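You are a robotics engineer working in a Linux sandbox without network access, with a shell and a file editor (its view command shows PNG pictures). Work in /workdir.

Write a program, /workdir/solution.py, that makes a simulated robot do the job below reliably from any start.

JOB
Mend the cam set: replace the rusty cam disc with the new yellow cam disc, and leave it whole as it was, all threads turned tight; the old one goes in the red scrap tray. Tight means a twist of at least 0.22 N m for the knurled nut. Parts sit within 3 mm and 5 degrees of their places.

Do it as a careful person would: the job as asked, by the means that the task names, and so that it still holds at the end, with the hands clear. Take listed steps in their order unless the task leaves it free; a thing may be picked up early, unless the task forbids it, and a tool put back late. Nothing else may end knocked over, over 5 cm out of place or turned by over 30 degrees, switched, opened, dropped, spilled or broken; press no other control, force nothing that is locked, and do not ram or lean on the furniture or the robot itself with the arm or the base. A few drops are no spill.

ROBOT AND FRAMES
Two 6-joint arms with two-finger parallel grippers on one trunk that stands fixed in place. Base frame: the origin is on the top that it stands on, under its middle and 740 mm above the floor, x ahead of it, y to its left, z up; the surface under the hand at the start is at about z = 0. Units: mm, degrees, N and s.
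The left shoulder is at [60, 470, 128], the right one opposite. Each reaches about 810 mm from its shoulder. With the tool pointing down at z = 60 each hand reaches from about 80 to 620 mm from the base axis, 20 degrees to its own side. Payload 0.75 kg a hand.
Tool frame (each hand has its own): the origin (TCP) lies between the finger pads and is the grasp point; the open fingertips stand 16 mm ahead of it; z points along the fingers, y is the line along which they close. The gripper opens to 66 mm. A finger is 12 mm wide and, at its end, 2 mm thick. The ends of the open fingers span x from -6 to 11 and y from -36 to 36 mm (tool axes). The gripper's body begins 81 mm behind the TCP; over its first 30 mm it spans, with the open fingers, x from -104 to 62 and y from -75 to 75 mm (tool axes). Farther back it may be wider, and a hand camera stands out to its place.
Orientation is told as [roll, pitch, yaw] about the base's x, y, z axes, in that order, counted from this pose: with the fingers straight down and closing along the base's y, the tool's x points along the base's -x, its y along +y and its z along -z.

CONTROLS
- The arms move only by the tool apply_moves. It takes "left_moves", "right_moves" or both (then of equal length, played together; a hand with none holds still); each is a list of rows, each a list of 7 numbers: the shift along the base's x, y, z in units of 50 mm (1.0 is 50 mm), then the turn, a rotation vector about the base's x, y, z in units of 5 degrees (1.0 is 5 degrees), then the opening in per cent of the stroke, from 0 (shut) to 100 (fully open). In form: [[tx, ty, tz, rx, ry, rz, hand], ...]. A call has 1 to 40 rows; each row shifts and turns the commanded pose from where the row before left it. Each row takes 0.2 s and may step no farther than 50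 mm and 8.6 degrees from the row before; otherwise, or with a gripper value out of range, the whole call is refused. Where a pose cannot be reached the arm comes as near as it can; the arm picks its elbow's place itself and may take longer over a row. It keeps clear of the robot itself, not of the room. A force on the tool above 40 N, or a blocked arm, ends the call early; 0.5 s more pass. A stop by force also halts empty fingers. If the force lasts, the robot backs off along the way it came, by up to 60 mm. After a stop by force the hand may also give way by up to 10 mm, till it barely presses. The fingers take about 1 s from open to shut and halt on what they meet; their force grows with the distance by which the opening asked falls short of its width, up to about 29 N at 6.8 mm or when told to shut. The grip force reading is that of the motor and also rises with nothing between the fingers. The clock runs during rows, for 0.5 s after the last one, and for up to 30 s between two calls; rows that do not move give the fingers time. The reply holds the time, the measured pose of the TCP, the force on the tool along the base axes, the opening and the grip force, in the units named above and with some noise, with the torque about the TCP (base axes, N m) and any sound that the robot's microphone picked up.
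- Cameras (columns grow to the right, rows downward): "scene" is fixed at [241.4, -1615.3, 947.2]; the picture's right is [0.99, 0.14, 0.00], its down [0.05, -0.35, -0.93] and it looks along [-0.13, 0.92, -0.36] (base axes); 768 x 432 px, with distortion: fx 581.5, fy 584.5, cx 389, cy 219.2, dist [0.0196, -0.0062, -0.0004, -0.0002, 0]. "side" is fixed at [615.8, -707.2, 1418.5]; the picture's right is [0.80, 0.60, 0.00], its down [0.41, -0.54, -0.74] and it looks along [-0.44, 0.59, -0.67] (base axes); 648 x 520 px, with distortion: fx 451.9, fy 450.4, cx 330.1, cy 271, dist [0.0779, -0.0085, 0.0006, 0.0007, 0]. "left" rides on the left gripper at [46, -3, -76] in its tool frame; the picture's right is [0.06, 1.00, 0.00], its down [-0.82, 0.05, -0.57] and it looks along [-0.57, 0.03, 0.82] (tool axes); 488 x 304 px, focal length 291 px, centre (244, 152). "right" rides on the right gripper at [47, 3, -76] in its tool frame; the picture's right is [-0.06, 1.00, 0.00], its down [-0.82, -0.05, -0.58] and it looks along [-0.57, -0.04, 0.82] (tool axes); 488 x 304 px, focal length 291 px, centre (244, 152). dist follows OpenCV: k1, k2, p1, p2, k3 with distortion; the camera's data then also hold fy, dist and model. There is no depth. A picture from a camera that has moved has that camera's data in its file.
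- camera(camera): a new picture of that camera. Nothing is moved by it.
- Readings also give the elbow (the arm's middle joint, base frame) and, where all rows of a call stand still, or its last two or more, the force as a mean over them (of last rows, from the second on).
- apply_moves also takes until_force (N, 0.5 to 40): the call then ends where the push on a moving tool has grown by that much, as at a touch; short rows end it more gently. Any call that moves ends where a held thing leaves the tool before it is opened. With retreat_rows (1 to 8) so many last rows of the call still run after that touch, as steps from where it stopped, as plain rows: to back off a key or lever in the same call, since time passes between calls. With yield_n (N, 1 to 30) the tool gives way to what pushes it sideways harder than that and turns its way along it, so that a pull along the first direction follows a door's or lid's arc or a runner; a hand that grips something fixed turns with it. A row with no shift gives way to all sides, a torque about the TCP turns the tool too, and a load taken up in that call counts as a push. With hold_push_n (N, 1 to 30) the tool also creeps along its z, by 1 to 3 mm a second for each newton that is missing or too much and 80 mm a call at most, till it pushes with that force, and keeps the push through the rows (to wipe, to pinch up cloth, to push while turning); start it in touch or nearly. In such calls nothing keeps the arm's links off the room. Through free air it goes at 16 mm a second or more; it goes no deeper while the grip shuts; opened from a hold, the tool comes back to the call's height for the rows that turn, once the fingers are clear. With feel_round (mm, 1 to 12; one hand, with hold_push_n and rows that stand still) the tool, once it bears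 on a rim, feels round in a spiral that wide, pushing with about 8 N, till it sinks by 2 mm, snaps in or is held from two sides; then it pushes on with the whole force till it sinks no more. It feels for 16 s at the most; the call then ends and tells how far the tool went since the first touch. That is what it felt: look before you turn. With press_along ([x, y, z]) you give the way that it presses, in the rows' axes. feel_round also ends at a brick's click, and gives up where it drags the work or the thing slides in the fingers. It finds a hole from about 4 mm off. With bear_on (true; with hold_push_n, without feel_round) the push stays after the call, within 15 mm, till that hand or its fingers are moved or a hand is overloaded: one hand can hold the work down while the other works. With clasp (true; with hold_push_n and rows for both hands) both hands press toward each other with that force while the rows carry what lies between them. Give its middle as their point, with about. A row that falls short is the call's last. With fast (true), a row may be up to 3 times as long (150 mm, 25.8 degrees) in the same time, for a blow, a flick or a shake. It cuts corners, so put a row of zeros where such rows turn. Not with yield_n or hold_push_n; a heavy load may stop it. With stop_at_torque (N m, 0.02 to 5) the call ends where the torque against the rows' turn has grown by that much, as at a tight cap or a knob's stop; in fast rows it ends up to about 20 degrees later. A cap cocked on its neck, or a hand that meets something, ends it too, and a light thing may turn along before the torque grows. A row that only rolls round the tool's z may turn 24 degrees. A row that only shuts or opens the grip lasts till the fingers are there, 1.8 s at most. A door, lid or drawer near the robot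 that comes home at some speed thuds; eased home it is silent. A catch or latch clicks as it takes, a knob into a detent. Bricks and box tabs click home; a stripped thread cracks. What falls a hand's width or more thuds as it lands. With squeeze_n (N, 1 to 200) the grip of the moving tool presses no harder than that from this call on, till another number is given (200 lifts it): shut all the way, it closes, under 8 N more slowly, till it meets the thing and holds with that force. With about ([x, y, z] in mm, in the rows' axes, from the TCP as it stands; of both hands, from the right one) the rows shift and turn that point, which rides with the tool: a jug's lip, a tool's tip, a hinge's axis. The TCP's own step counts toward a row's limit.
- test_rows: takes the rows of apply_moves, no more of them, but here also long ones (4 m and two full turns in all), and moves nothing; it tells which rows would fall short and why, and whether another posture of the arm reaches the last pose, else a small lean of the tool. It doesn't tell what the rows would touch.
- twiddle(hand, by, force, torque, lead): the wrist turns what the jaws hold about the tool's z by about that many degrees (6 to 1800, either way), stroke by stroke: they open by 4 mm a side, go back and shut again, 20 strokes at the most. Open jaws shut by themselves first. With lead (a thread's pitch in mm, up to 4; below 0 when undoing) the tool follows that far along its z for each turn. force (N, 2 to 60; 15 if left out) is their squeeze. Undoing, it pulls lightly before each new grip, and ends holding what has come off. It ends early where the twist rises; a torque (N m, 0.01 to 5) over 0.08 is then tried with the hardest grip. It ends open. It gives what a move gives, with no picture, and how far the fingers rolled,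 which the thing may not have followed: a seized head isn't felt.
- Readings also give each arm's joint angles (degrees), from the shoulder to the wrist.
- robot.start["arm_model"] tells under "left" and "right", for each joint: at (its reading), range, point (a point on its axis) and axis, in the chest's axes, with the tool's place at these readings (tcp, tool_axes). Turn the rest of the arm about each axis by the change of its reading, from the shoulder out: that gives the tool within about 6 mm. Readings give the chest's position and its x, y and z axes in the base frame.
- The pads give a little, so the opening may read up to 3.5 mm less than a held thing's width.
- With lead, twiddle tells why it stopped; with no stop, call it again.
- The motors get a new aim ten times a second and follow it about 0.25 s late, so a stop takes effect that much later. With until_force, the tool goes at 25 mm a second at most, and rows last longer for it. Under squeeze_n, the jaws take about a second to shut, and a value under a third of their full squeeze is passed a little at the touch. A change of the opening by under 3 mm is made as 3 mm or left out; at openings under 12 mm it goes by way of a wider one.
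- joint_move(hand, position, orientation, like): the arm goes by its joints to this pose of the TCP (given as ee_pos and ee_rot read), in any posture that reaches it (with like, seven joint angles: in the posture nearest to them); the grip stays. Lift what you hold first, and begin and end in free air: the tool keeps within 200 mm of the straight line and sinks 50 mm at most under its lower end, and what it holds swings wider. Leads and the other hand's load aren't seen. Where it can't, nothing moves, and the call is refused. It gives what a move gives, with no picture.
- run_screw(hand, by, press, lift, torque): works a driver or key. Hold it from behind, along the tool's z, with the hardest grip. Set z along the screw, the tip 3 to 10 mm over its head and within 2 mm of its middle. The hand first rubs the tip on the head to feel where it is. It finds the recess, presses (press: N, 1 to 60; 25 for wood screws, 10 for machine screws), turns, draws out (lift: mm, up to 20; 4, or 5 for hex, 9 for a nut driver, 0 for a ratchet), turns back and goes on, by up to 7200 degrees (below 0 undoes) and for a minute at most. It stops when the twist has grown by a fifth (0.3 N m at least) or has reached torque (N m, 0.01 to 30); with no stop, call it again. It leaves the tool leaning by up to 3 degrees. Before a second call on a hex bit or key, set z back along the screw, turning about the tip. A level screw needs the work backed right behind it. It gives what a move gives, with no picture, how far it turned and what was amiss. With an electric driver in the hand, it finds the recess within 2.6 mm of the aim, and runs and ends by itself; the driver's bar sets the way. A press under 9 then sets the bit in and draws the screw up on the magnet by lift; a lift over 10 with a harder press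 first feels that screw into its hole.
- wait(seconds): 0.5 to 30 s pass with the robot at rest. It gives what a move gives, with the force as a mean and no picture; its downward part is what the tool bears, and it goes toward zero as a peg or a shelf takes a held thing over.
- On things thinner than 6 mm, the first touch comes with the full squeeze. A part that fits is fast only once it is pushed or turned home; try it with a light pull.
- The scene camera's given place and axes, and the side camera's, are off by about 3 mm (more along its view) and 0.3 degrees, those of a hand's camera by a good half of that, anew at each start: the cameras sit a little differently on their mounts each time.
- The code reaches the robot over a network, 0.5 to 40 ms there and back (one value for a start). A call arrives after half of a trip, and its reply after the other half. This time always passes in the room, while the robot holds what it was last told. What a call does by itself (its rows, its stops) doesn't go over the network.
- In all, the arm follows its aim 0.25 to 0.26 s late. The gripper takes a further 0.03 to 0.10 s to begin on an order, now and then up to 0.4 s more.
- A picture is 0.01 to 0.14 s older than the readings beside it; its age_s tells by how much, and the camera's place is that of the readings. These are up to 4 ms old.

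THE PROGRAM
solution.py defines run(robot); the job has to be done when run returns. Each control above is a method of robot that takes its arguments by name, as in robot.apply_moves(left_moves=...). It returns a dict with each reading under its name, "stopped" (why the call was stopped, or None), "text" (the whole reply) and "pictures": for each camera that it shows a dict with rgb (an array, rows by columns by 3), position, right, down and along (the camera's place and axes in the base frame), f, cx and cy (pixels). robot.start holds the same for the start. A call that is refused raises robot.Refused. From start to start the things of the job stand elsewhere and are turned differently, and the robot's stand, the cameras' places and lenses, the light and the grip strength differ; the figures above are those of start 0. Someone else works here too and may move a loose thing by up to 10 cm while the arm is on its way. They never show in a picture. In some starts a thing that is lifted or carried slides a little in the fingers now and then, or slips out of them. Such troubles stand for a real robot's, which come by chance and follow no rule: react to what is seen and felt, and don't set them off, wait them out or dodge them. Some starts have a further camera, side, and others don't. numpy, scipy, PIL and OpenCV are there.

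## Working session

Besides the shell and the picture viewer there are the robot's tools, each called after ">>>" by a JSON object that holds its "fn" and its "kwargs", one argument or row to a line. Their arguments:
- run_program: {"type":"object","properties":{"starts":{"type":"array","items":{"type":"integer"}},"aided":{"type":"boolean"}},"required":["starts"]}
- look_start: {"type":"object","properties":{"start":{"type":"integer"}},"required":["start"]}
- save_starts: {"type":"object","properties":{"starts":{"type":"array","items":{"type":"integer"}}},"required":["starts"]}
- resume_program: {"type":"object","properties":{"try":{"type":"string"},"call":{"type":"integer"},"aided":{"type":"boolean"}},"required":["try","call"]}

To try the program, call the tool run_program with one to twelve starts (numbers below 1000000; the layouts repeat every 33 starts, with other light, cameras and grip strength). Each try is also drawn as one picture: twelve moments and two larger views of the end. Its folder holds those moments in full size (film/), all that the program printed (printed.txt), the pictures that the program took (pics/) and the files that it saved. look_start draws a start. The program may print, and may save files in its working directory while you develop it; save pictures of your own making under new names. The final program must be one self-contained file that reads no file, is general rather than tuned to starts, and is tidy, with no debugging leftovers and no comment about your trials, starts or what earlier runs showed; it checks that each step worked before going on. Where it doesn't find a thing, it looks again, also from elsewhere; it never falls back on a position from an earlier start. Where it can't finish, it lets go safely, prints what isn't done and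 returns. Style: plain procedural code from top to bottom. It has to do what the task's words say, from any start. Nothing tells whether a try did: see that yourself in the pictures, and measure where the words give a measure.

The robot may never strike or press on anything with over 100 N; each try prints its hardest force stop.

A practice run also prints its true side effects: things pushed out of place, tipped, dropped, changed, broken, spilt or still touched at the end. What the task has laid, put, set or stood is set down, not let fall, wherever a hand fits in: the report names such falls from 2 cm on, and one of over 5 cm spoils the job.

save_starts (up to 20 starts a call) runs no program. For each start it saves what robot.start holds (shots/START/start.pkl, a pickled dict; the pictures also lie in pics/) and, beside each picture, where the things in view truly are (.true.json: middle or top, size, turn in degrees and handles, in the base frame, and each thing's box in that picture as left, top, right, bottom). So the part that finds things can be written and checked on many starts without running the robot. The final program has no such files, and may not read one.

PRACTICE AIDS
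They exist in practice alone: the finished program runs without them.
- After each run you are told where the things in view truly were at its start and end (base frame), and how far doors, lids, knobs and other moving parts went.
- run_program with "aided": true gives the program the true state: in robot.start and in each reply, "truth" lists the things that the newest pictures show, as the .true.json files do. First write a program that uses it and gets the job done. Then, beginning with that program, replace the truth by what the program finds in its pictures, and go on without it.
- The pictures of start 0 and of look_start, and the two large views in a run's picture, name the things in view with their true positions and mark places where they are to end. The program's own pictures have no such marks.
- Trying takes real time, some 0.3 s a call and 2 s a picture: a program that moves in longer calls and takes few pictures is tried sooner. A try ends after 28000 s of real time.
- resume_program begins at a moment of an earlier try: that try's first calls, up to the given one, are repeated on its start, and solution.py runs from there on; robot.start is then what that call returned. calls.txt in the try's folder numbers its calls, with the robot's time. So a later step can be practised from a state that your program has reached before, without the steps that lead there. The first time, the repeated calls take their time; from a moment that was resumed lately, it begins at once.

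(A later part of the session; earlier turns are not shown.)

View /workdir/tmp/a.png

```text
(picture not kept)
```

```bash
cd /workdir
cat > dev.py <<'E'
import numpy as np, pickle
from scipy.spatial.transform import Rotation as Rot
R0=np.diag([-1.,1,-1])
def rot(rpy): return Rot.from_euler('xyz',rpy,degrees=True).as_matrix()@R0
def leanR(yaw,lean=0): return Rot.from_euler('ZY',[yaw,lean],degrees=True).as_matrix()@R0
class Arm:
    def __init__(s,robot,h,cmd=None):
        s.robot=robot; s.h=h; s.r=robot.start; s.log=[]
        s.cp=np.array(s.r[h+'_ee_pos']); s.cR=rot(s.r[h+'_ee_rot']); s.op=100
        if cmd: s.cp,s.cR,s.op=np.array(cmd[0],float),cmd[1],cmd[2]
    def g(s,k): return np.array(s.r[s.h+'_'+k])
    def show(s,tag=''):
        print(tag,'t',s.r['time'],'cmd',s.cp.round(1),'pos',s.g('ee_pos'),s.g('ee_rot'),'F',s.g('contact_force'),'M',s.g('moment'),'op',s.g('opening'),s.g('grip_force'),s.r['stopped'])
    def go(s,p=None,R=None,op=None,step=30,still=0,quiet=False,**kw):
        p=s.cp if p is None else np.array(p,float); R=s.cR if R is None else R
        if op is not None: s.op=op
        d=p-s.cp; w=Rot.from_matrix(R@s.cR.T).as_rotvec(degrees=True)
        n=min(int(max(np.linalg.norm(d)/step,np.linalg.norm(w)/7))+1,40-still)
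        rows=[[float(x) for x in list(d/n/50)+list(w/n/5)+[s.op]]]*n+[[0,0,0,0,0,0,s.op]]*still
        s.r=s.robot.apply_moves(**{s.h+'_moves':rows},**kw)
        s.cp=p; s.cR=R
        if not quiet: s.show()
        return s.r
    def pic(s,cam=None):
        c=s.robot.camera(camera=cam or s.h)
        s.log.append(dict(r={k:v for k,v in s.r.items() if k not in('pictures','text')},pic=c['pictures'][cam or s.h],truth=c.get('truth'),cp=s.cp,cR=s.cR))
        return c['pictures'][cam or s.h]
    def save(s,n='log.pkl'): pickle.dump(s.log,open(n,'wb'))
E
cat > solution.py <<'E'
import sys; sys.path.insert(0,'/workdir')
from dev import *
def run(robot):
    a=Arm(robot,'right')
    rng=np.random.default_rng(0)
    a.go([170,-200,250],leanR(60))
    def shot(p,R):
        a.go(p,R,still=2); a.pic()
    for yaw in (60,0,-50,130):
        shot([190,-170,220],leanR(yaw,25))
        shot([190,-170,160],leanR(yaw,0))
    shot([200,-160,160],leanR(60,0))
    for d in ([10,0,0],[-10,0,0],[-10,0,0],[10,0,0],[0,10,0],[0,-10,0],[0,-10,0],[0,10,0],[0,0,10],[0,0,-10],[0,0,-10],[0,0,10]):
        shot(a.cp+d,a.cR)
    for i in range(16):
        p=np.array([rng.uniform(150,260),rng.uniform(-260,-20),rng.uniform(150,220)])
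        az=np.degrees(np.arctan2(p[1]+470,p[0]-60))
        shot(p,leanR(az+rng.uniform(-70,70),rng.uniform(0,25)))
    a.go([230,-200,160],leanR(60,0))
    for p in ([230,-200,70],[230,-120,60],[230,-20,60],[250,-280,60]):
        shot(p,leanR(70,0))
    a.save()
E
```

```text
(no output)
```

>>> {"fn": "run_program", "kwargs": {
  "starts": [0,3,6],
  "aided": true
}}

```text
start 0: the program ran to its end; ended at 81 s after 84 calls; force stops 1, the hardest at 49 N; side effects: none; picture: runs/004_start0/film.png
truly, at the start (base frame, mm): blue cam disc middle [89.0, -119.0, 34.0], turned 85.0 degrees; yellow cam disc middle [171.0, -232.0, 4.0], turned -44.0 degrees; green cam disc middle [95.0, -114.0, 70.0], turned 85.0 degrees; red cam disc middle [99.0, -112.0, 88.0], turned 85.0 degrees; thrust collar middle [95.0, -114.0, 96.0], turned 85.0 degrees; knurled nut middle [95.0, -114.0, 107.0], turned 85.0 degrees; rusty cam disc middle [95.0, -108.0, 52.0], turned 85.0 degrees; scrap top [110.0, 155.0, 4.0], turned 85.0 degrees
truly, at the end (base frame, mm): blue cam disc middle [89.0, -119.0, 34.0], turned 85.0 degrees; yellow cam disc middle [170.0, -234.0, 4.0], turned -50.0 degrees; green cam disc middle [95.0, -114.0, 70.0], turned 85.0 degrees; red cam disc middle [99.0, -112.0, 88.0], turned 85.0 degrees; thrust collar middle [95.0, -114.0, 96.0], turned 85.0 degrees; knurled nut middle [95.0, -114.0, 107.0], turned 85.0 degrees; rusty cam disc middle [95.0, -108.0, 52.0], turned 85.0 degrees; scrap top [110.0, 155.0, 4.0], turned 85.0 degrees
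-0.01] op 66.0 0.1 None
 t 45.5 cmd [ 153.1 -230.2  196.9] pos [ 136.4 -203.5  159. ] [ -8.4  20.6 -27.9] F [1.9 5.5 0.9] M [ 0.04  0.03 -0.15] op 66.0 0.0 None
 t 48.0 cmd [192.2 -20.7 218.7] pos [183.6   2.4 178.9] [ -9.4  20.5 -17.9] F [-3.8 -9.5 -3.2] M [ 0.06 -0.09  0.04] op 66.0 0.0 None
 t 50.1 cmd [ 225.7 -166.7  159.5] pos [ 210.8 -140.3  115.2] [ -7.   21.7 -24.1] F [3.4 5.2 0.6] M [-0.07 -0.02 -0.01] op 66.0 0.0 None
 t 52.3 cmd [ 184.1 -143.4  212.3] pos [ 171.5 -120.1  173.4] [-2.1 24.2 14.6] F [-2.7 -4.8 -1.5] M [ 0.05 -0.04 -0.09] op 66.0 0.0 None
 t 55.8 cmd [ 212.9 -182.8  191.6] pos [ 200.3 -157.7  150.6] [ -2.7  22.6 -75.3] F [2.7 3.2 0.2] M [0.01 0.09 0.05] op 66.0 0.0 None
 t 58.1 cmd [ 247.9 -205.5  193.6] pos [ 232.8 -179.3  152. ] [ -12.5   17.1 -121.3] F [ 2.2  3.3 -0.2] M [-0.03 -0.06  0.1 ] op 66.0 0.1 None
 t 59.1 cmd [ 236.6 -202.6  211.4] pos [ 228.4 -178.5  167.6] [  -2.9   21.5 -119.8] F [3.  3.3 1. ] M [-0.07  0.06  0.08] op 66.0 0.1 None
 t 61.2 cmd [ 166.5 -151.9  205.7] pos [ 156.6 -131.3  161.4] [  3.9  24.5 -78.3] F [-1.4 -3.3 -1.6] M [ 0.03 -0.07 -0.05] op 66.0 0.1 None
 t 63.3 cmd [ 194.5 -212.4  156.4] pos [ 179.8 -191.9  114.4] [ -2.7  23.2 -40.7] F [-3.9 -3.  -0.5] M [ 0.   -0.04 -0.09] op 66.0 0.1 None
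 t 65.5 cmd [ 223.9 -212.1  215.9] pos [ 211.4 -190.4  170. ] [  1.6  24.3 -74. ] F [ 2.8  0.9 -1.5] M [-0.01  0.07  0.08] op 66.0 0.1 None
 t 69.2 cmd [219.2 -37.5 180.8] pos [210.2 -13.9 136.6] [-7.6 21.8 16.6] F [-2.9 -6.2 -0.6] M [ 0.01  0.02 -0.04] op 66.0 0.1 None
 t 70.7 cmd [ 196.8 -111.1  219.7] pos [185.4 -84.  170.7] [-7.4 22.7 15.9] F [3.1 7.5 0.8] M [-0.15 -0.03 -0.04] op 66.0 0.1 None
 t 73.5 cmd [ 230. -200.  160.] pos [ 217.9 -175.6  117.6] [  4.8  25.7 -50.4] F [ 3.4  3.3 -0.4] M [-0.04  0.    0.1 ] op 66.0 0.1 None
 t 75.2 cmd [ 230. -200.   70.] pos [ 217.7 -174.3   31.7] [  5.5  26.2 -40.8] F [0.9 2.5 2.3] M [-0.05  0.05 -0.01] op 66.0 0.1 None
 t 76.5 cmd [ 230. -120.   60.] pos [ 218.4 -132.9   22.2] [  3.2  26.  -41.7] F [1.  0.4 0.8] M [-0.03  0.06  0.11] op 66.0 0.1 stopped in row 4 (right hand): the force on the tool passed its limit at 49 N (the readings are from after the stop); the commanded pose is now the measured one
 t 78.2 cmd [230. -20.  60.] pos [227.2 -42.7  22.1] [  3.   25.5 -42.4] F [ -2.4 -13.3   8.3] M [-0.3   0.21  0.27] op 66.0 0.2 None
 t 81.0 cmd [ 250. -280.   60.] pos [ 235.8 -289.    22.2] [  3.4  26.3 -41.8] F [ 3.6  2.3 -1.4] M [ 0.01 -0.03 -0.11] op 66.0 0.0 None

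start 3: the program ran to its end; ended at 84 s after 84 calls; force stops 1, the hardest at 46 N; side effects: none; picture: runs/004_start3/film.png
truly, at the start (base frame, mm): blue cam disc middle [94.0, -122.0, 34.0], turned 91.0 degrees; cam spacer middle [99.0, -117.0, 43.0], turned 91.0 degrees; yellow cam disc middle [93.0, -221.0, 4.0], turned -172.0 degrees; green cam disc middle [99.0, -117.0, 70.0], turned 91.0 degrees; cam spacer middle [99.0, -117.0, 79.0], turned 91.0 degrees; red cam disc middle [103.0, -114.0, 88.0], turned 91.0 degrees; thrust collar middle [99.0, -117.0, 96.0], turned 91.0 degrees; knurled nut middle [99.0, -117.0, 107.0], turned 91.0 degrees; rusty cam disc middle [99.0, -110.0, 52.0], turned 91.0 degrees; scrap top [86.0, 153.0, 4.0], turned 91.0 degrees
truly, at the end (base frame, mm): blue cam disc middle [94.0, -122.0, 34.0], turned 91.0 degrees; cam spacer middle [99.0, -117.0, 43.0], turned 91.0 degrees; yellow cam disc middle [93.0, -221.0, 4.0], turned -172.0 degrees; green cam disc middle [99.0, -117.0, 70.0], turned 91.0 degrees; cam spacer middle [99.0, -117.0, 79.0], turned 91.0 degrees; red cam disc middle [103.0, -114.0, 88.0], turned 91.0 degrees; thrust collar middle [99.0, -117.0, 96.0], turned 91.0 degrees; knurled nut middle [99.0, -117.0, 107.0], turned 91.0 degrees; rusty cam disc middle [99.0, -110.0, 52.0], turned 91.0 degrees; scrap top [86.0, 153.0, 4.0], turned 91.0 degrees; leaflet middle [-187.0, -174.0, 133.0], turned 88.0 degrees
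 op 66.0 0.0 None
 t 47.6 cmd [ 153.1 -230.2  196.9] pos [ 139.9 -204.   159.1] [ -8.6  20.5 -27.4] F [ 1.1  5.2 -0.3] M [ 0.07 -0.03 -0.13] op 66.0 0.0 None
 t 50.2 cmd [192.2 -20.7 218.7] pos [179.2   4.4 179.7] [ -9.8  20.4 -17.7] F [ -2.8 -10.5  -3.1] M [ 0.04 -0.07  0.02] op 66.0 0.2 None
 t 52.4 cmd [ 225.7 -166.7  159.5] pos [ 210.3 -140.7  119.1] [ -7.   21.6 -23.6] F [4.1 6.7 0.4] M [-0.11  0.   -0.04] op 66.0 0.1 None
 t 54.6 cmd [ 184.1 -143.4  212.3] pos [ 170.6 -119.8  173. ] [-2.4 24.3 14.9] F [-2.9 -6.7 -2.9] M [ 0.03 -0.06 -0.09] op 66.0 0.0 None
 t 58.2 cmd [ 212.9 -182.8  191.6] pos [ 198.  -156.3  153.1] [ -3.   22.4 -75. ] F [2.8 4.  0.4] M [-0.01  0.03  0.07] op 66.0 0.0 None
 t 60.6 cmd [ 247.9 -205.5  193.6] pos [ 233.  -178.3  155.6] [ -12.7   17.3 -121. ] F [3.2 3.8 1. ] M [-0.03  0.05  0.08] op 66.0 0.0 None
 t 61.6 cmd [ 236.6 -202.6  211.4] pos [ 227.  -175.9  170.5] [  -2.7   21.8 -119. ] F [2.8 3.2 1.5] M [-0.04  0.05  0.01] op 66.0 0.0 None
 t 63.8 cmd [ 166.5 -151.9  205.7] pos [ 154.2 -131.8  162.3] [  4.1  24.6 -77.9] F [-1.2 -3.9 -0.4] M [-0.04  0.02 -0.05] op 66.0 0.1 None
 t 66.0 cmd [ 194.5 -212.4  156.4] pos [ 180.3 -189.6  119.1] [ -1.8  23.3 -40.1] F [-1.6 -0.7  1.5] M [ 0.04 -0.03 -0.04] op 66.0 0.1 None
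 t 68.2 cmd [ 223.9 -212.1  215.9] pos [ 209.5 -190.8  173. ] [  1.8  24.3 -72.9] F [-0.3  1.4 -2.2] M [-0.05  0.1   0.1 ] op 66.0 0.0 None
 t 72.0 cmd [219.2 -37.5 180.8] pos [209.1 -14.5 138.5] [-7.7 22.1 17.2] F [ -3.5 -10.2  -2.3] M [ 0.05 -0.07 -0.06] op 66.0 0.0 None
 t 73.6 cmd [ 196.8 -111.1  219.7] pos [184.3 -83.9 172.9] [-7.1 22.5 16.4] F [2.6 8.6 1.7] M [-0.09 -0.03 -0.04] op 66.0 0.1 None
 t 76.4 cmd [ 230. -200.  160.] pos [ 218.1 -173.8  119.4] [  5.   25.7 -49.8] F [ 4.   3.4 -0.8] M [-0.05 -0.05  0.06] op 66.0 0.0 None
 t 78.1 cmd [ 230. -200.   70.] pos [ 220.1 -174.6   33.3] [  6.   26.2 -40.3] F [0.  0.8 2.2] M [-0.03  0.04 -0.01] op 66.0 0.0 None
 t 79.7 cmd [ 230. -120.   60.] pos [ 217.7 -103.8   21.1] [  4.6  26.  -40.8] F [-4.2 -9.7  5.3] M [-0.19  0.09  0.08] op 66.0 0.2 None
 t 81.3 cmd [230. -20.  60.] pos [227.4 -28.6  21. ] [  3.7  25.6 -41.9] F [3.8 6.9 0.3] M [-0.09  0.08 -0.02] op 65.7 0.1 stopped in row 6 (right hand): the force on the tool passed its limit at 46 N (the readings are from after the stop); the commanded pose is now the measured one
 t 84.1 cmd [ 250. -280.   60.] pos [ 245.2 -289.2   25.1] [  4.   26.1 -41.7] F [ 3.2  3.5 -1.8] M [ 0.03 -0.05 -0.12] op 66.0 0.1 None

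start 6: the program ran to its end; ended at 83 s after 84 calls; force stops 0; side effects: none; picture: runs/004_start6/film.png
truly, at the start (base frame, mm): blue cam disc middle [99.0, -104.0, 34.0], turned 84.0 degrees; yellow cam disc middle [125.0, -220.0, 4.0], turned -92.0 degrees; green cam disc middle [105.0, -99.0, 70.0], turned 84.0 degrees; red cam disc middle [110.0, -97.0, 88.0], turned 84.0 degrees; thrust collar middle [105.0, -99.0, 96.0], turned 84.0 degrees; knurled nut middle [105.0, -99.0, 107.0], turned 84.0 degrees; rusty cam disc middle [106.0, -93.0, 52.0], turned 84.0 degrees; scrap top [124.0, 170.0, 4.0], turned 84.0 degrees
truly, at the end (base frame, mm): blue cam disc middle [99.0, -104.0, 34.0], turned 84.0 degrees; yellow cam disc middle [125.0, -220.0, 4.0], turned -92.0 degrees; green cam disc middle [105.0, -99.0, 70.0], turned 84.0 degrees; red cam disc middle [110.0, -97.0, 88.0], turned 84.0 degrees; thrust collar middle [105.0, -99.0, 96.0], turned 84.0 degrees; knurled nut middle [105.0, -99.0, 107.0], turned 84.0 degrees; rusty cam disc middle [106.0, -93.0, 52.0], turned 84.0 degrees; scrap top [124.0, 170.0, 4.0], turned 84.0 degrees; red scrap tray middle [124.0, 170.0, 15.0], turned 84.0 degrees; leaflet middle [-200.0, -146.0, 133.0], turned 86.0 degrees
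  1.5] M [-0.01  0.04  0.06] op 65.9 0.1 None
 t 44.5 cmd [169.3 -52.8 187.9] pos [153.9 -32.7 145.9] [ -2.9  21.6 -67.2] F [-2.7 -5.3 -0.9] M [ 0.   -0.06 -0.11] op 65.9 0.1 None
 t 46.8 cmd [ 153.1 -230.2  196.9] pos [ 139.4 -205.5  158.7] [ -7.7  20.8 -26.5] F [1.4 5.3 0.2] M [ 0.06  0.01 -0.1 ] op 65.9 0.1 None
 t 49.4 cmd [192.2 -20.7 218.7] pos [180.4   1.7 178.8] [ -8.9  20.4 -17.1] F [ -2.9 -10.4  -3.6] M [ 0.08 -0.03  0.09] op 65.9 0.1 None
 t 51.6 cmd [ 225.7 -166.7  159.5] pos [ 211.9 -139.4  120.5] [ -5.9  21.9 -22.7] F [ 4.2  5.4 -1.1] M [0.01 0.08 0.07] op 65.9 0.1 None
 t 53.8 cmd [ 184.1 -143.4  212.3] pos [ 171.2 -120.7  172.8] [-1.7 24.1 15.7] F [-2.6 -6.6 -2.1] M [ 0.07  0.03 -0.09] op 65.9 0.0 None
 t 57.3 cmd [ 212.9 -182.8  191.6] pos [ 199.4 -156.4  152.5] [ -1.7  22.5 -74.2] F [4.3 3.5 0.6] M [0.   0.03 0.09] op 65.9 0.0 None
 t 59.7 cmd [ 247.9 -205.5  193.6] pos [ 231.3 -179.6  154. ] [ -11.8   17.1 -120.1] F [ 1.4  2.2 -0.8] M [ 0.08 -0.04  0.06] op 65.9 0.0 None
 t 60.7 cmd [ 236.6 -202.6  211.4] pos [ 224.9 -178.7  170.1] [  -2.2   21.7 -118.4] F [3.  3.4 1. ] M [-0.07  0.04  0.06] op 65.9 0.1 None
 t 62.8 cmd [ 166.5 -151.9  205.7] pos [ 154.1 -132.3  165.1] [  4.7  24.4 -77.3] F [-2.1 -4.4 -1.6] M [ 0.02  0.   -0.09] op 65.9 0.2 None
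 t 65.0 cmd [ 194.5 -212.4  156.4] pos [ 180.4 -190.2  116.9] [ -2.2  23.2 -39.6] F [-3.  -3.  -0.9] M [-0.03 -0.07 -0.04] op 65.9 0.0 None
 t 67.2 cmd [ 223.9 -212.1  215.9] pos [ 211.9 -189.1  172.8] [  2.9  24.2 -72.3] F [ 2.7  1.2 -1. ] M [0.   0.01 0.11] op 65.9 0.0 None
 t 71.0 cmd [219.2 -37.5 180.8] pos [207.  -13.6 137.1] [-7.3 22.1 17.6] F [ -4.  -10.   -3.1] M [ 0.05  0.02 -0.08] op 65.9 0.1 None
 t 72.5 cmd [ 196.8 -111.1  219.7] pos [183.9 -84.8 172.2] [-6.8 22.6 16.9] F [3.1 8.9 1.6] M [-0.11 -0.02 -0.04] op 65.9 0.0 None
 t 75.3 cmd [ 230. -200.  160.] pos [ 217.6 -175.6  119.1] [  5.5  25.7 -49.2] F [3.7 3.9 0.8] M [-0.03 -0.04  0.12] op 65.9 0.0 None
 t 77.0 cmd [ 230. -200.   70.] pos [ 216.9 -174.    34.4] [  6.5  25.9 -39.6] F [0.7 0.9 3. ] M [-0.03  0.02 -0.03] op 65.9 0.1 None
 t 78.6 cmd [ 230. -120.   60.] pos [ 218.4 -100.1   19.9] [  5.6  25.9 -40.1] F [-3.  -3.7  0.4] M [-0.01  0.    0.07] op 65.9 0.0 None
 t 80.4 cmd [230. -20.  60.] pos [216.1  -2.3  19. ] [  5.3  25.6 -40.1] F [-3.  -5.9  0.5] M [ 0.07 -0.04  0.01] op 65.9 0.0 None
 t 83.2 cmd [ 250. -280.   60.] pos [ 235.5 -252.9   22.8] [  5.5  26.3 -40.3] F [ 3.7  3.4 -2.1] M [ 0.03  0.01 -0.11] op 65.9 0.2 None
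```

```bash
cd /workdir; head -24 runs/004_start0/printed.txt | cut -c1-330
```

```text
 t 2.4 cmd [ 170. -200.  250.] pos [ 171.6 -204.4  248. ] [ 0.   0.6 59.2] F [-1.3 -4.  -2.5] M [-0.03 -0.05 -0.07] op 66.0 0.0 None
 t 4.1 cmd [ 190. -170.  220.] pos [ 188.8 -170.8  216.9] [ 0.  25.1 60. ] F [-2.5 -4.8 -1.9] M [ 0.04 -0.03 -0.04] op 66.0 0.0 None
 t 5.8 cmd [ 190. -170.  160.] pos [ 191.8 -169.4  157. ] [ 0.   0.8 59.8] F [2.6 4.7 1.4] M [-0.04  0.04  0.08] op 66.0 0.0 None
 t 8.7 cmd [ 190. -170.  220.] pos [ 188.1 -172.1  216.8] [-0.8 24.4  0.3] F [-3.7 -3.6 -2.3] M [ 0.04 -0.1   0.03] op 66.0 0.1 None
 t 10.4 cmd [ 190. -170.  160.] pos [ 192.2 -171.5  157.9] [-1.  -0.1  0. ] F [3.2 5.3 1.6] M [-0.05  0.08  0.09] op 66.0 0.0 None
 t 13.0 cmd [ 190. -170.  220.] pos [ 189.9 -169.7  216.7] [ -0.8  23.6 -49.8] F [3.1 3.6 0.6] M [-0.06 -0.02  0.11] op 66.0 0.1 None
 t 14.7 cmd [ 190. -170.  160.] pos [ 190.2 -171.1  162.9] [  0.   -0.8 -50. ] F [0.7 0.4 2.3] M [0.04 0.02 0.05] op 66.0 0.0 None
 t 16.8 cmd [ 190. -170.  220.] pos [ 192.  -172.4  172.8] [   9.6    2.2 -100.5] F [ 0.8  3.4 -1.4] M [0.03 0.   0.03] op 66.0 0.0 None
 t 18.6 cmd [ 190. -170.  160.] pos [ 190.9 -170.4  117.3] [ -10.3   18.1 -104.7] F [0.5 2.6 0.5] M [-0.07  0.   -0.05] op 66.0 0.0 None
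 t 19.9 cmd [ 200. -160.  160.] pos [ 196.8 -169.7  114.9] [ -10.4   18.1 -124. ] F [2.9 2.3 0.6] M [-0.03  0.04  0.05] op 66.0 0.1 None
 t 21.0 cmd [ 210. -160.  160.] pos [ 201.6 -171.7  115. ] [ -10.5   18.  -124.1] F [-3.9 -2.6 -1.6] M [ 0.02 -0.06 -0.05] op 66.0 0.0 None
 t 22.1 cmd [ 200. -160.  160.] pos [ 195.6 -170.2  115. ] [ -10.5   17.9 -124.2] F [3.9 3.3 0.1] M [-0.03  0.09  0.06] op 66.0 0.1 None
 t 22.9 cmd [ 190. -160.  160.] pos [ 193.1 -170.3  115.3] [ -10.5   17.9 -124.2] F [ 3.2  3.7 -0.4] M [-0.03  0.1   0.03] op 66.0 0.0 None
 t 24.0 cmd [ 200. -160.  160.] pos [ 197.7 -173.4  115.1] [ -10.6   17.9 -123.9] F [-3.3 -2.6 -0.4] M [ 0.04  0.   -0.09] op 66.0 0.0 None
 t 25.1 cmd [ 200. -150.  160.] pos [ 200.9 -164.5  115.2] [ -10.6   17.9 -124. ] F [-1.1 -3.7  0.4] M [0.   0.03 0.07] op 66.0 0.0 None
 t 26.2 cmd [ 200. -160.  160.] pos [ 199.9 -168.8  115.3] [ -10.6   17.9 -123.8] F [ 1.1  3.5 -0.2] M [ 0.    0.   -0.02] op 66.0 0.0 None
 t 27.4 cmd [ 200. -170.  160.] pos [ 200.4 -178.1  115.6] [ -10.7   18.  -123.8] F [1.4 4.7 0.5] M [ 0.03 -0.05 -0.07] op 66.0 0.1 None
 t 28.5 cmd [ 200. -160.  160.] pos [ 201.9 -174.1  113.7] [ -10.7   17.8 -124. ] F [-1.6 -3.6  0.2] M [0.   0.06 0.06] op 66.0 0.1 None
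 t 29.6 cmd [ 200. -160.  170.] pos [ 201.6 -174.1  119.7] [ -10.6   17.2 -124. ] F [ 1.5 -0.7 -3. ] M [ 0.08 -0.06  0.03] op 66.0 0.0 None
 t 30.8 cmd [ 200. -160.  160.] pos [ 204.  -170.6  119.6] [ -10.7   18.5 -124.3] F [0.8 0.8 2.8] M [-0.06  0.04 -0.06] op 66.0 0.0 None
 t 31.9 cmd [ 200. -160.  150.] pos [ 203.9 -170.5  108.8] [ -10.7   18.5 -124.3] F [0.5 0.5 1.9] M [-0.05  0.06 -0.02] op 66.0 0.0 None
 t 33.0 cmd [ 200. -160.  160.] pos [ 202.1 -172.6  110.6] [ -10.6   17.3 -123.8] F [ 1.2 -0.5 -3.1] M [ 0.08 -0.06  0.05] op 66.0 0.1 None
 t 33.8 cmd [ 220.1 -195.3  152.9] pos [ 201.6 -172.9  110.8] [ -11.3   16.8 -126. ] F [ 0.4  0.9 -1.7] M [ 0.02 -0.12  0.1 ] op 66.0 0.0 None
 t 36.9 cmd [ 250.4 -114.4  201.1] pos [237.1 -93.9 159.8] [-15.6  16.3 -53.4] F [-2.9 -4.8 -1.3] M [ 0.04  0.01 -0.13] op 66.0 0.0 None
```

```bash
cd /workdir
cat > dev.py <<'E'
import numpy as np, pickle
from scipy.spatial.transform import Rotation as Rot
R0=np.diag([-1.,1,-1])
def rot(rpy): return Rot.from_euler('xyz',rpy,degrees=True).as_matrix()@R0
def leanR(yaw,lean=0): return Rot.from_euler('ZY',[yaw,lean],degrees=True).as_matrix()@R0
def E(seq,a): return Rot.from_euler(seq,a,degrees=True).as_matrix()
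L1,OFF,L2,L3=305.94,11.31,300.0,199.7
M=np.array([[0,0,1.],[0,1,0],[-1,0,0]])
SH={'left':np.array([60,470,128.]),'right':np.array([60,-470,128.])}
def fk(h,q):
    A=E('z',q[0]); B=A@E('y',q[1]+OFF); e=SH[h]+B[:,2]*L1
    C=A@E('y',q[1]+q[2]-90); w=e+C[:,0]*L2
    R=C@E('XYX',q[3:6])@M
    return w+R[:,2]*L3,R
def ik(h,p,R):
    w=np.array(p)-R[:,2]*L3-SH[h]; a=np.degrees(np.arctan2(w[1],w[0])); r=np.hypot(w[0],w[1]); d=np.linalg.norm(w)
    if d>L1+L2: return None
    q2=np.degrees(np.arctan2(r,w[2])-np.arccos((L1*L1+d*d-L2*L2)/(2*L1*d)))-OFF
    q4=180-np.degrees(np.arccos((L1*L1+L2*L2-d*d)/(2*L1*L2)))+OFF
    W=(E('z',a)@E('y',q2+q4-90)).T@R@M.T
    q6=np.arccos(np.clip(W[0,0],-1,1)); q5=np.arctan2(W[1,0],-W[2,0]); q7=np.arctan2(W[0,1],W[0,2])
    return np.array([a,q2,q4,*np.degrees([q5,q6,q7])])
KEYS=('time','left_','right_','chest')
class Arm:
    def __init__(s,robot,h,cmd=None):
        s.robot=robot; s.h=h; s.r=robot.start; s.log=[]; s.hist=[]
        s.cp=np.array(s.r[h+'_ee_pos']); s.cR=rot(s.r[h+'_ee_rot']); s.op=100
        if cmd: s.cp,s.cR,s.op=np.array(cmd[0],float),cmd[1],cmd[2]
    def g(s,k): return np.array(s.r[s.h+'_'+k])
    def q(s): return ik(s.h,s.g('ee_pos'),rot(s.g('ee_rot')))
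    def show(s,tag=''):
        x=[l for l in s.r['text'].split('\n') if not l.startswith(KEYS) and 'joints allow' not in l]
        print(tag,'t',s.r['time'],'cmd',s.cp.round(1),'pos',s.g('ee_pos'),s.g('ee_rot'),'F',s.g('contact_force'),'op',s.g('opening'),s.g('grip_force'),x or '')
    def path(s,poses,op=None,still=0,quiet=False,**kw):
        if op is not None: s.op=op
        rows=[]
        for p,R in poses:
            rows.append([float(x) for x in list((p-s.cp)/50)+list(Rot.from_matrix(R@s.cR.T).as_rotvec(degrees=True)/5)+[s.op]]); s.cp,s.cR=p,R
        s.r=s.robot.apply_moves(**{s.h+'_moves':rows+[[0,0,0,0,0,0,s.op]]*still},**kw)
        if s.r['stopped'] and 'now the measured' in s.r['stopped']: s.sync()
        s.hist.append(dict(qc=ik(s.h,s.cp,s.cR),q=s.q(),r={k:v for k,v in s.r.items() if k not in('pictures','truth')}))
        if not quiet: s.show()
        return s.r
    def sync(s): s.cp=s.g('ee_pos'); s.cR=rot(s.g('ee_rot'))
    def go(s,p=None,R=None,op=None,step=30,still=0,**kw):
        p=s.cp if p is None else np.array(p,float); R=s.cR if R is None else R
        q0=ik(s.h,s.cp,s.cR); q1=ik(s.h,p,R)
        assert q1 is not None and abs(q1[5])<172 and q1[4]<125,(p,q1)
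        w=Rot.from_matrix(R@s.cR.T).as_rotvec(degrees=True)
        n=min(int(max(np.linalg.norm(p-s.cp)/step,np.abs(q1-q0).sum()/9))+1,40-still)
        poses=[]
        for t in np.arange(1,n+1)/n:
            Rt=fk(s.h,q0+(q1-q0)*t)[1] if np.abs(q1-q0).max()>20 else Rot.from_rotvec(w*t,degrees=True).as_matrix()@s.cR
            poses.append((s.cp+(p-s.cp)*t,Rt))
        return s.path(poses,op,still,**kw)
    def pic(s,cam=None):
        c=s.robot.camera(camera=cam or s.h)
        s.log.append(dict(r={k:v for k,v in s.r.items() if k not in('pictures','text')},pic=c['pictures'][cam or s.h],truth=c.get('truth'),cp=s.cp,cR=s.cR))
        return c['pictures'][cam or s.h]
    def save(s,n='log.pkl'): pickle.dump(s.log,open(n,'wb')); pickle.dump(s.hist,open('hist.pkl','wb'))
E
python3 -c "
from dev import *
for s in (0,5,13,18):
    d=pickle.load(open(f'shots/{s}/start.pkl','rb'))
    for h in ('left','right'):
        print(ik(h,d[h+'_ee_pos'],rot(d[h+'_ee_rot'])).round(2),d[h+'_joint angles'])
"
cat > solution.py <<'E'
import sys; sys.path.insert(0,'/workdir')
from dev import *
def run(robot):
    a=Arm(robot,'right')
    rng=np.random.default_rng(0)
    a.go([170,-200,250],leanR(60),quiet=True)
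    def shot(p,R):
        a.go(p,R,still=2,quiet=True); a.pic()
    for yaw in (130,60,0,-50):
        shot([190,-170,220],leanR(yaw,25))
        shot([190,-170,160],leanR(yaw,0))
    shot([200,-160,160],leanR(60,0))
    for d in ([15,0,0],[-15,0,0],[-15,0,0],[15,0,0],[0,15,0],[0,-15,0],[0,-15,0],[0,15,0],[0,0,15],[0,0,-15],[0,0,-15],[0,0,15]):
        shot(a.cp+d,a.cR)
    for i in range(16):
        p=np.array([rng.uniform(150,260),rng.uniform(-260,-20),rng.uniform(150,220)])
        az=np.degrees(np.arctan2(p[1]+470,p[0]-60))
        shot(p,leanR(az+rng.uniform(-70,70),rng.uniform(0,20)))
    a.go([230,-200,160],leanR(60,0),quiet=True)
    for p in ([230,-200,70],[230,-120,60],[230,-20,60],[250,-280,60]):
        shot(p,leanR(70,0))
    a.go([220,-150,130],leanR(60,0))
    # friction: staircases in each joint
    q0=ik('right',a.cp,a.cR)
    for j,st in enumerate([0.2,0.2,0.2,0.4,0.4,0.4]):
        for k in list(range(1,7))+list(range(5,-7,-1))+list(range(-5,1)):
            q=q0.copy(); q[j]+=k*st
            a.path([fk('right',q)],quiet=True)
    a.show()
    a.save()
E
```

```text
[-0.13 -3.73 89.1   0.1  95.83 -0.22] [0.1, -3.6, 0.0, 89.0, -0.1, 95.9, 0.1]
[ 1.5750e+01 -2.2570e+01  1.0584e+02 -2.0000e-02  9.7760e+01  1.5740e+01] [15.8, -22.4, 0.0, 105.7, 0.0, 97.8, 15.7]
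[-6.2280e+01  3.2470e+01  3.5890e+01 -5.0000e-02  1.1303e+02 -6.1790e+01] [62.3, 32.5, 0.0, 35.8, 0.1, 113.0, 61.8]
[3.902e+01 9.700e-01 8.234e+01 8.000e-02 9.790e+01 3.872e+01] [39.0, 1.1, 0.0, 82.2, 0.1, 97.9, 38.7]
[-4.955e+01  2.510e+00  8.042e+01 -8.000e-02  9.819e+01 -4.926e+01] [49.6, 2.6, 0.0, 80.3, 0.1, 98.3, 49.2]
[6.1280e+01 2.7250e+01 3.7390e+01 9.0000e-02 1.1666e+02 6.0910e+01] [61.3, 27.5, 0.0, 37.0, 0.1, 116.8, 60.8]
[-3.600e-01 -1.920e+01  9.129e+01  1.000e-01  1.089e+02 -3.300e-01] [0.4, -19.1, 0.0, 91.2, -0.1, 109.0, 0.3]
[ 3.5160e+01 -1.9410e+01  7.8290e+01  6.0000e-02  1.2207e+02  3.5090e+01] [35.1, -19.3, 0.0, 78.2, 0.1, 122.1, 35.1]
```

>>> {"fn": "run_program", "kwargs": {
  "starts": [0,3,6],
  "aided": true
}}

```text
start 0: the program ran to its end; ended at 221 s after 229 calls; force stops 0; side effects: none; picture: runs/005_start0/film.png
truly, at the start (base frame, mm): blue cam disc middle [89.0, -119.0, 34.0], turned 85.0 degrees; yellow cam disc middle [171.0, -232.0, 4.0], turned -44.0 degrees; green cam disc middle [95.0, -114.0, 70.0], turned 85.0 degrees; red cam disc middle [99.0, -112.0, 88.0], turned 85.0 degrees; thrust collar middle [95.0, -114.0, 96.0], turned 85.0 degrees; knurled nut middle [95.0, -114.0, 107.0], turned 85.0 degrees; rusty cam disc middle [95.0, -108.0, 52.0], turned 85.0 degrees; scrap top [110.0, 155.0, 4.0], turned 85.0 degrees
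truly, at the end (base frame, mm): blue cam disc middle [89.0, -119.0, 34.0], turned 85.0 degrees; yellow cam disc middle [171.0, -232.0, 4.0], turned -44.0 degrees; green cam disc middle [95.0, -114.0, 70.0], turned 85.0 degrees; red cam disc middle [99.0, -112.0, 88.0], turned 85.0 degrees; thrust collar middle [95.0, -114.0, 96.0], turned 85.0 degrees; knurled nut middle [95.0, -114.0, 107.0], turned 85.0 degrees; rusty cam disc middle [95.0, -108.0, 52.0], turned 85.0 degrees; scrap top [110.0, 155.0, 4.0], turned 85.0 degrees; red scrap tray middle [110.0, 155.0, 15.0], turned 85.0 degrees; leaflet middle [-234.0, -114.0, 133.0], turned 93.0 degrees
 t 116.4 cmd [ 220. -150.  130.] pos [ 218.1 -157.   125.4] [ 0.2  0.1 60. ] F [-2.2 -4.  -0.8] op 66.0 0.1 
 t 220.5 cmd [ 220. -150.  130.] pos [ 219.2 -155.3  125.7] [ 0.3  0.2 60.6] F [ 0.   0.6 -1.1] op 66.0 0.0

start 3: the program ran to its end; ended at 229 s after 229 calls; force stops 0; side effects: none; picture: runs/005_start3/film.png
truly, at the start (base frame, mm): blue cam disc middle [94.0, -122.0, 34.0], turned 91.0 degrees; cam spacer middle [99.0, -117.0, 43.0], turned 91.0 degrees; yellow cam disc middle [93.0, -221.0, 4.0], turned -172.0 degrees; green cam disc middle [99.0, -117.0, 70.0], turned 91.0 degrees; cam spacer middle [99.0, -117.0, 79.0], turned 91.0 degrees; red cam disc middle [103.0, -114.0, 88.0], turned 91.0 degrees; thrust collar middle [99.0, -117.0, 96.0], turned 91.0 degrees; knurled nut middle [99.0, -117.0, 107.0], turned 91.0 degrees; rusty cam disc middle [99.0, -110.0, 52.0], turned 91.0 degrees; scrap top [86.0, 153.0, 4.0], turned 91.0 degrees
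truly, at the end (base frame, mm): blue cam disc middle [94.0, -122.0, 34.0], turned 91.0 degrees; cam spacer middle [99.0, -117.0, 43.0], turned 91.0 degrees; yellow cam disc middle [93.0, -221.0, 4.0], turned -172.0 degrees; green cam disc middle [99.0, -117.0, 70.0], turned 91.0 degrees; cam spacer middle [99.0, -117.0, 79.0], turned 91.0 degrees; red cam disc middle [103.0, -114.0, 88.0], turned 91.0 degrees; thrust collar middle [99.0, -117.0, 96.0], turned 91.0 degrees; knurled nut middle [99.0, -117.0, 107.0], turned 91.0 degrees; rusty cam disc middle [99.0, -110.0, 52.0], turned 91.0 degrees; scrap top [86.0, 153.0, 4.0], turned 91.0 degrees; red scrap tray middle [86.0, 153.0, 15.0], turned 91.0 degrees; leaflet middle [-187.0, -174.0, 133.0], turned 88.0 degrees
 t 120.0 cmd [ 220. -150.  130.] pos [ 219.9 -156.9  126.9] [-0.1  0.  60. ] F [-1.6 -5.3 -1.7] op 66.0 0.0 
 t 228.5 cmd [ 220. -150.  130.] pos [ 218.2 -154.5  126.8] [ 0.   0.2 60.4] F [-0.8 -1.9  0.1] op 66.0 0.1

start 6: the program ran to its end; ended at 225 s after 229 calls; force stops 0; side effects: none; picture: runs/005_start6/film.png
truly, at the start (base frame, mm): blue cam disc middle [99.0, -104.0, 34.0], turned 84.0 degrees; yellow cam disc middle [125.0, -220.0, 4.0], turned -92.0 degrees; green cam disc middle [105.0, -99.0, 70.0], turned 84.0 degrees; red cam disc middle [110.0, -97.0, 88.0], turned 84.0 degrees; thrust collar middle [105.0, -99.0, 96.0], turned 84.0 degrees; knurled nut middle [105.0, -99.0, 107.0], turned 84.0 degrees; rusty cam disc middle [106.0, -93.0, 52.0], turned 84.0 degrees; scrap top [124.0, 170.0, 4.0], turned 84.0 degrees
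truly, at the end (base frame, mm): blue cam disc middle [99.0, -104.0, 34.0], turned 84.0 degrees; yellow cam disc middle [125.0, -220.0, 4.0], turned -92.0 degrees; green cam disc middle [105.0, -99.0, 70.0], turned 84.0 degrees; red cam disc middle [110.0, -97.0, 88.0], turned 84.0 degrees; thrust collar middle [105.0, -99.0, 96.0], turned 84.0 degrees; knurled nut middle [105.0, -99.0, 107.0], turned 84.0 degrees; rusty cam disc middle [106.0, -93.0, 52.0], turned 84.0 degrees; scrap top [124.0, 170.0, 4.0], turned 84.0 degrees; red scrap tray middle [124.0, 170.0, 15.0], turned 84.0 degrees; leaflet middle [-200.0, -146.0, 133.0], turned 86.0 degrees
 t 119.1 cmd [ 220. -150.  130.] pos [ 219.2 -158.3  126.8] [ 0.5  0.3 60.2] F [-1.8 -4.7 -1.5] op 65.9 0.0 
 t 225.4 cmd [ 220. -150.  130.] pos [ 216.7 -154.8  127.6] [ 0.6  0.2 60.7] F [-0.3  0.3 -0.1] op 65.9 0.2
```

```bash
cd /workdir; python3 -c "import matplotlib; print(matplotlib.__version__)"; cat > tmp/fr.py <<'E'
import sys; sys.path.insert(0,'/workdir')
from dev import *
np.set_printoptions(precision=2,suppress=True,linewidth=200)
for s in (0,3):
    H=pickle.load(open(f'runs/005_start{s}/hist.pkl','rb'))
    st=H[-144:]
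    for j in range(6):
        b=st[24*j:24*j+24]; q0=H[-145]['qc'][j]
        if s==0 and j in(0,3): print('cmd ',np.array([h['qc'][j]-q0 for h in b]))
        print(s,j,np.array([h['q'][j]-q0 for h in b]))
    if s==0:
      for h in H[:-144][8:34]: print(h['r']['time'],h['q']-h['qc'],h['r']['right_contact_force'])
E
python3 tmp/fr.py
```

```text
cmd  [ 0.2  0.4  0.6  0.8  1.   1.2  1.   0.8  0.6  0.4  0.2  0.  -0.2 -0.4 -0.6 -0.8 -1.  -1.2 -1.  -0.8 -0.6 -0.4 -0.2  0. ]
0 0 [-0.05 -0.08  0.07  0.18  0.22  0.63  0.6   0.62  0.62  0.62  0.33  0.08 -0.14 -0.35 -0.6  -0.78 -0.87 -0.85 -0.87 -0.87 -0.89 -0.89 -0.87 -0.73]
0 1 [-0.71 -0.38 -0.38 -0.35 -0.08 -0.04 -0.04 -0.01 -0.05 -0.03 -0.02  0.01  0.03 -0.37 -0.35 -0.67 -0.89 -1.03 -1.05 -1.07 -1.08 -1.1  -0.99 -0.8 ]
0 2 [1.58 1.71 1.73 2.02 2.29 2.69 2.64 2.62 2.51 2.48 1.78 1.69 1.65 1.22 0.89 0.73 0.72 0.45 0.51 0.54 0.57 0.52 0.66 1.24]
cmd  [ 0.4  0.8  1.2  1.6  2.   2.4  2.   1.6  1.2  0.8  0.4  0.  -0.4 -0.8 -1.2 -1.6 -2.  -2.4 -2.  -1.6 -1.2 -0.8 -0.4  0. ]
0 3 [ 0.52  0.53  1.06  1.49  1.93  2.32  2.23  1.81  1.39  1.28  0.85  0.43  0.01 -0.42 -0.85 -1.27 -1.69 -2.12 -2.13 -1.7  -1.17 -0.64 -0.64 -0.21]
0 4 [-0.28 -0.28  0.11  0.75  1.1   1.44  1.43  1.35  0.73  0.17  0.17 -0.45 -1.09 -1.22 -2.03 -2.03 -2.96 -2.94 -2.95 -2.64 -2.26 -2.16 -1.27 -1.28]
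0 5 [-0.21 -0.03  0.33  0.55  1.26  1.39  1.39  1.23  1.23  0.45  0.35 -0.   -0.73 -0.73 -1.39 -1.48 -2.34 -2.52 -2.53 -2.5  -2.4  -1.78 -1.77 -1.15]
28.8 [-0.15  0.17 -0.41 -0.64  0.77  0.11] [1.6, 0.2, 1.0]
32.5 [ 0.15 -0.4   1.17 -0.14 -0.16  0.38] [-2.4, -3.7, -1.5]
33.6 [ 0.27 -0.46  1.   -0.17 -0.03  0.21] [-3.6, -3.4, -1.9]
34.8 [-0.21  0.44  0.18 -0.13  0.2  -0.28] [2.0, 4.8, 0.8]
35.9 [-0.28  0.42  0.17 -0.09  0.23 -0.26] [2.5, 5.3, 0.7]
37.0 [ 0.31 -0.58  1.09 -0.14  0.11  0.34] [-1.8, -3.2, -1.6]
38.2 [-0.26 -0.51  1.02 -0.15  0.   -0.23] [-1.2, -4.2, -1.2]
39.3 [ 0.23  0.43  0.14 -0.12  0.26  0.26] [1.4, 5.0, 0.1]
40.4 [ 0.29  0.46  0.11 -0.14  0.14  0.33] [1.0, 4.9, 1.1]
41.5 [-0.38 -0.3   0.96 -0.16 -0.14 -0.35] [-1.8, -4.7, -1.8]
42.7 [-0.41  0.25  1.14 -0.09 -0.18 -0.4 ] [0.3, -0.8, -3.1]
43.8 [-0.4  -0.3   0.05 -0.11  0.16 -0.37] [0.9, 0.8, 2.1]
44.9 [-0.4  -0.26 -0.11 -0.12  0.18 -0.37] [0.8, 0.9, 2.5]
46.1 [-0.41  0.42  0.54 -0.11  0.06 -0.39] [-0.6, -1.4, -2.1]
49.0 [ 0.61 -0.15 -0.03 -0.83  0.2   0.25] [-0.6, -0.1, 2.2]
53.9 [-0.36 -0.46  1.29  0.3  -0.6   0.39] [-3.4, -6.7, -2.1]
59.1 [ 0.8   0.25  0.03 -0.89  0.17  0.04] [2.9, 2.8, 1.4]
63.2 [-0.3  -0.74  2.01 -0.01 -0.76  0.38] [-1.4, -6.6, -2.3]
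66.9 [ 0.09 -0.03  0.54  0.4  -0.39  0.13] [0.5, 4.9, 0.1]
71.3 [-0.4  -0.87  2.43  0.77 -1.04  0.44] [-2.0, -9.4, -4.0]
75.2 [ 0.25  0.49  0.47  0.39 -0.19  0.07] [1.6, 5.4, 0.3]
77.3 [-0.64  0.81  0.71  0.83  0.41 -0.11] [0.9, 0.2, -2.1]
80.9 [ 0.43  0.24  0.64 -0.19 -0.42 -0.32] [2.9, 3.9, 1.1]
83.2 [ 0.83 -0.66  1.23 -0.71 -0.58  0.05] [-1.9, -1.8, -1.5]
84.9 [-0.14  0.72  0.24 -0.34 -0.08 -0.26] [4.5, 3.7, 1.6]
87.0 [ 0.17 -0.43  1.15 -0.38 -0.09  0.66] [-0.5, -4.5, -2.3]
3 0 [-0.34  0.07  0.25  0.29  0.57  0.86  0.99  0.96  0.82  0.52  0.27  0.15 -0.01 -0.06 -0.32 -0.57 -0.7  -0.83 -0.83 -0.83 -0.82 -0.54 -0.5  -0.5 ]
3 1 [-0.78 -0.66 -0.2  -0.14  0.23  0.21  0.21  0.14  0.16  0.16  0.17  0.19 -0.04 -0.17 -0.34 -0.53 -0.8  -0.78 -0.85 -0.82 -0.84 -0.79 -0.83 -0.8 ]
3 2 [1.39 1.5  1.48 2.05 2.1  2.42 2.39 2.35 2.36 2.36 2.13 2.06 1.96 1.75 1.46 1.13 0.9  0.81 0.79 0.79 0.76 0.77 1.18 1.14]
3 3 [ 0.21  0.42  1.26  1.47  1.69  2.33  2.01  1.9   1.17  1.07  0.53  0.42 -0.01 -0.75 -0.75 -1.49 -1.6  -2.02 -2.11 -1.9  -1.48 -1.16 -0.84 -0.42]
3 4 [-0.17 -0.07  0.43  0.93  1.29  1.72  1.18  1.17  0.52  0.14 -0.03 -0.3  -0.85 -1.24 -1.59 -2.13 -2.67 -3.05 -2.79 -2.69 -2.16 -1.78 -1.33 -0.93]
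3 5 [ 0.09  0.29  1.07  1.13  1.64  2.3   2.2   2.11  1.39  1.42  1.08  0.31 -0.16 -0.26 -1.13 -1.31 -1.81 -2.71 -2.38 -2.34 -1.52 -1.21 -0.71 -0.47]Traceback (most recent call last):
  File "<string>", line 1, in <module>
    import matplotlib; print(matplotlib.__version__)
    ^^^^^^^^^^^^^^^^^
ModuleNotFoundError: No module named 'matplotlib'
```

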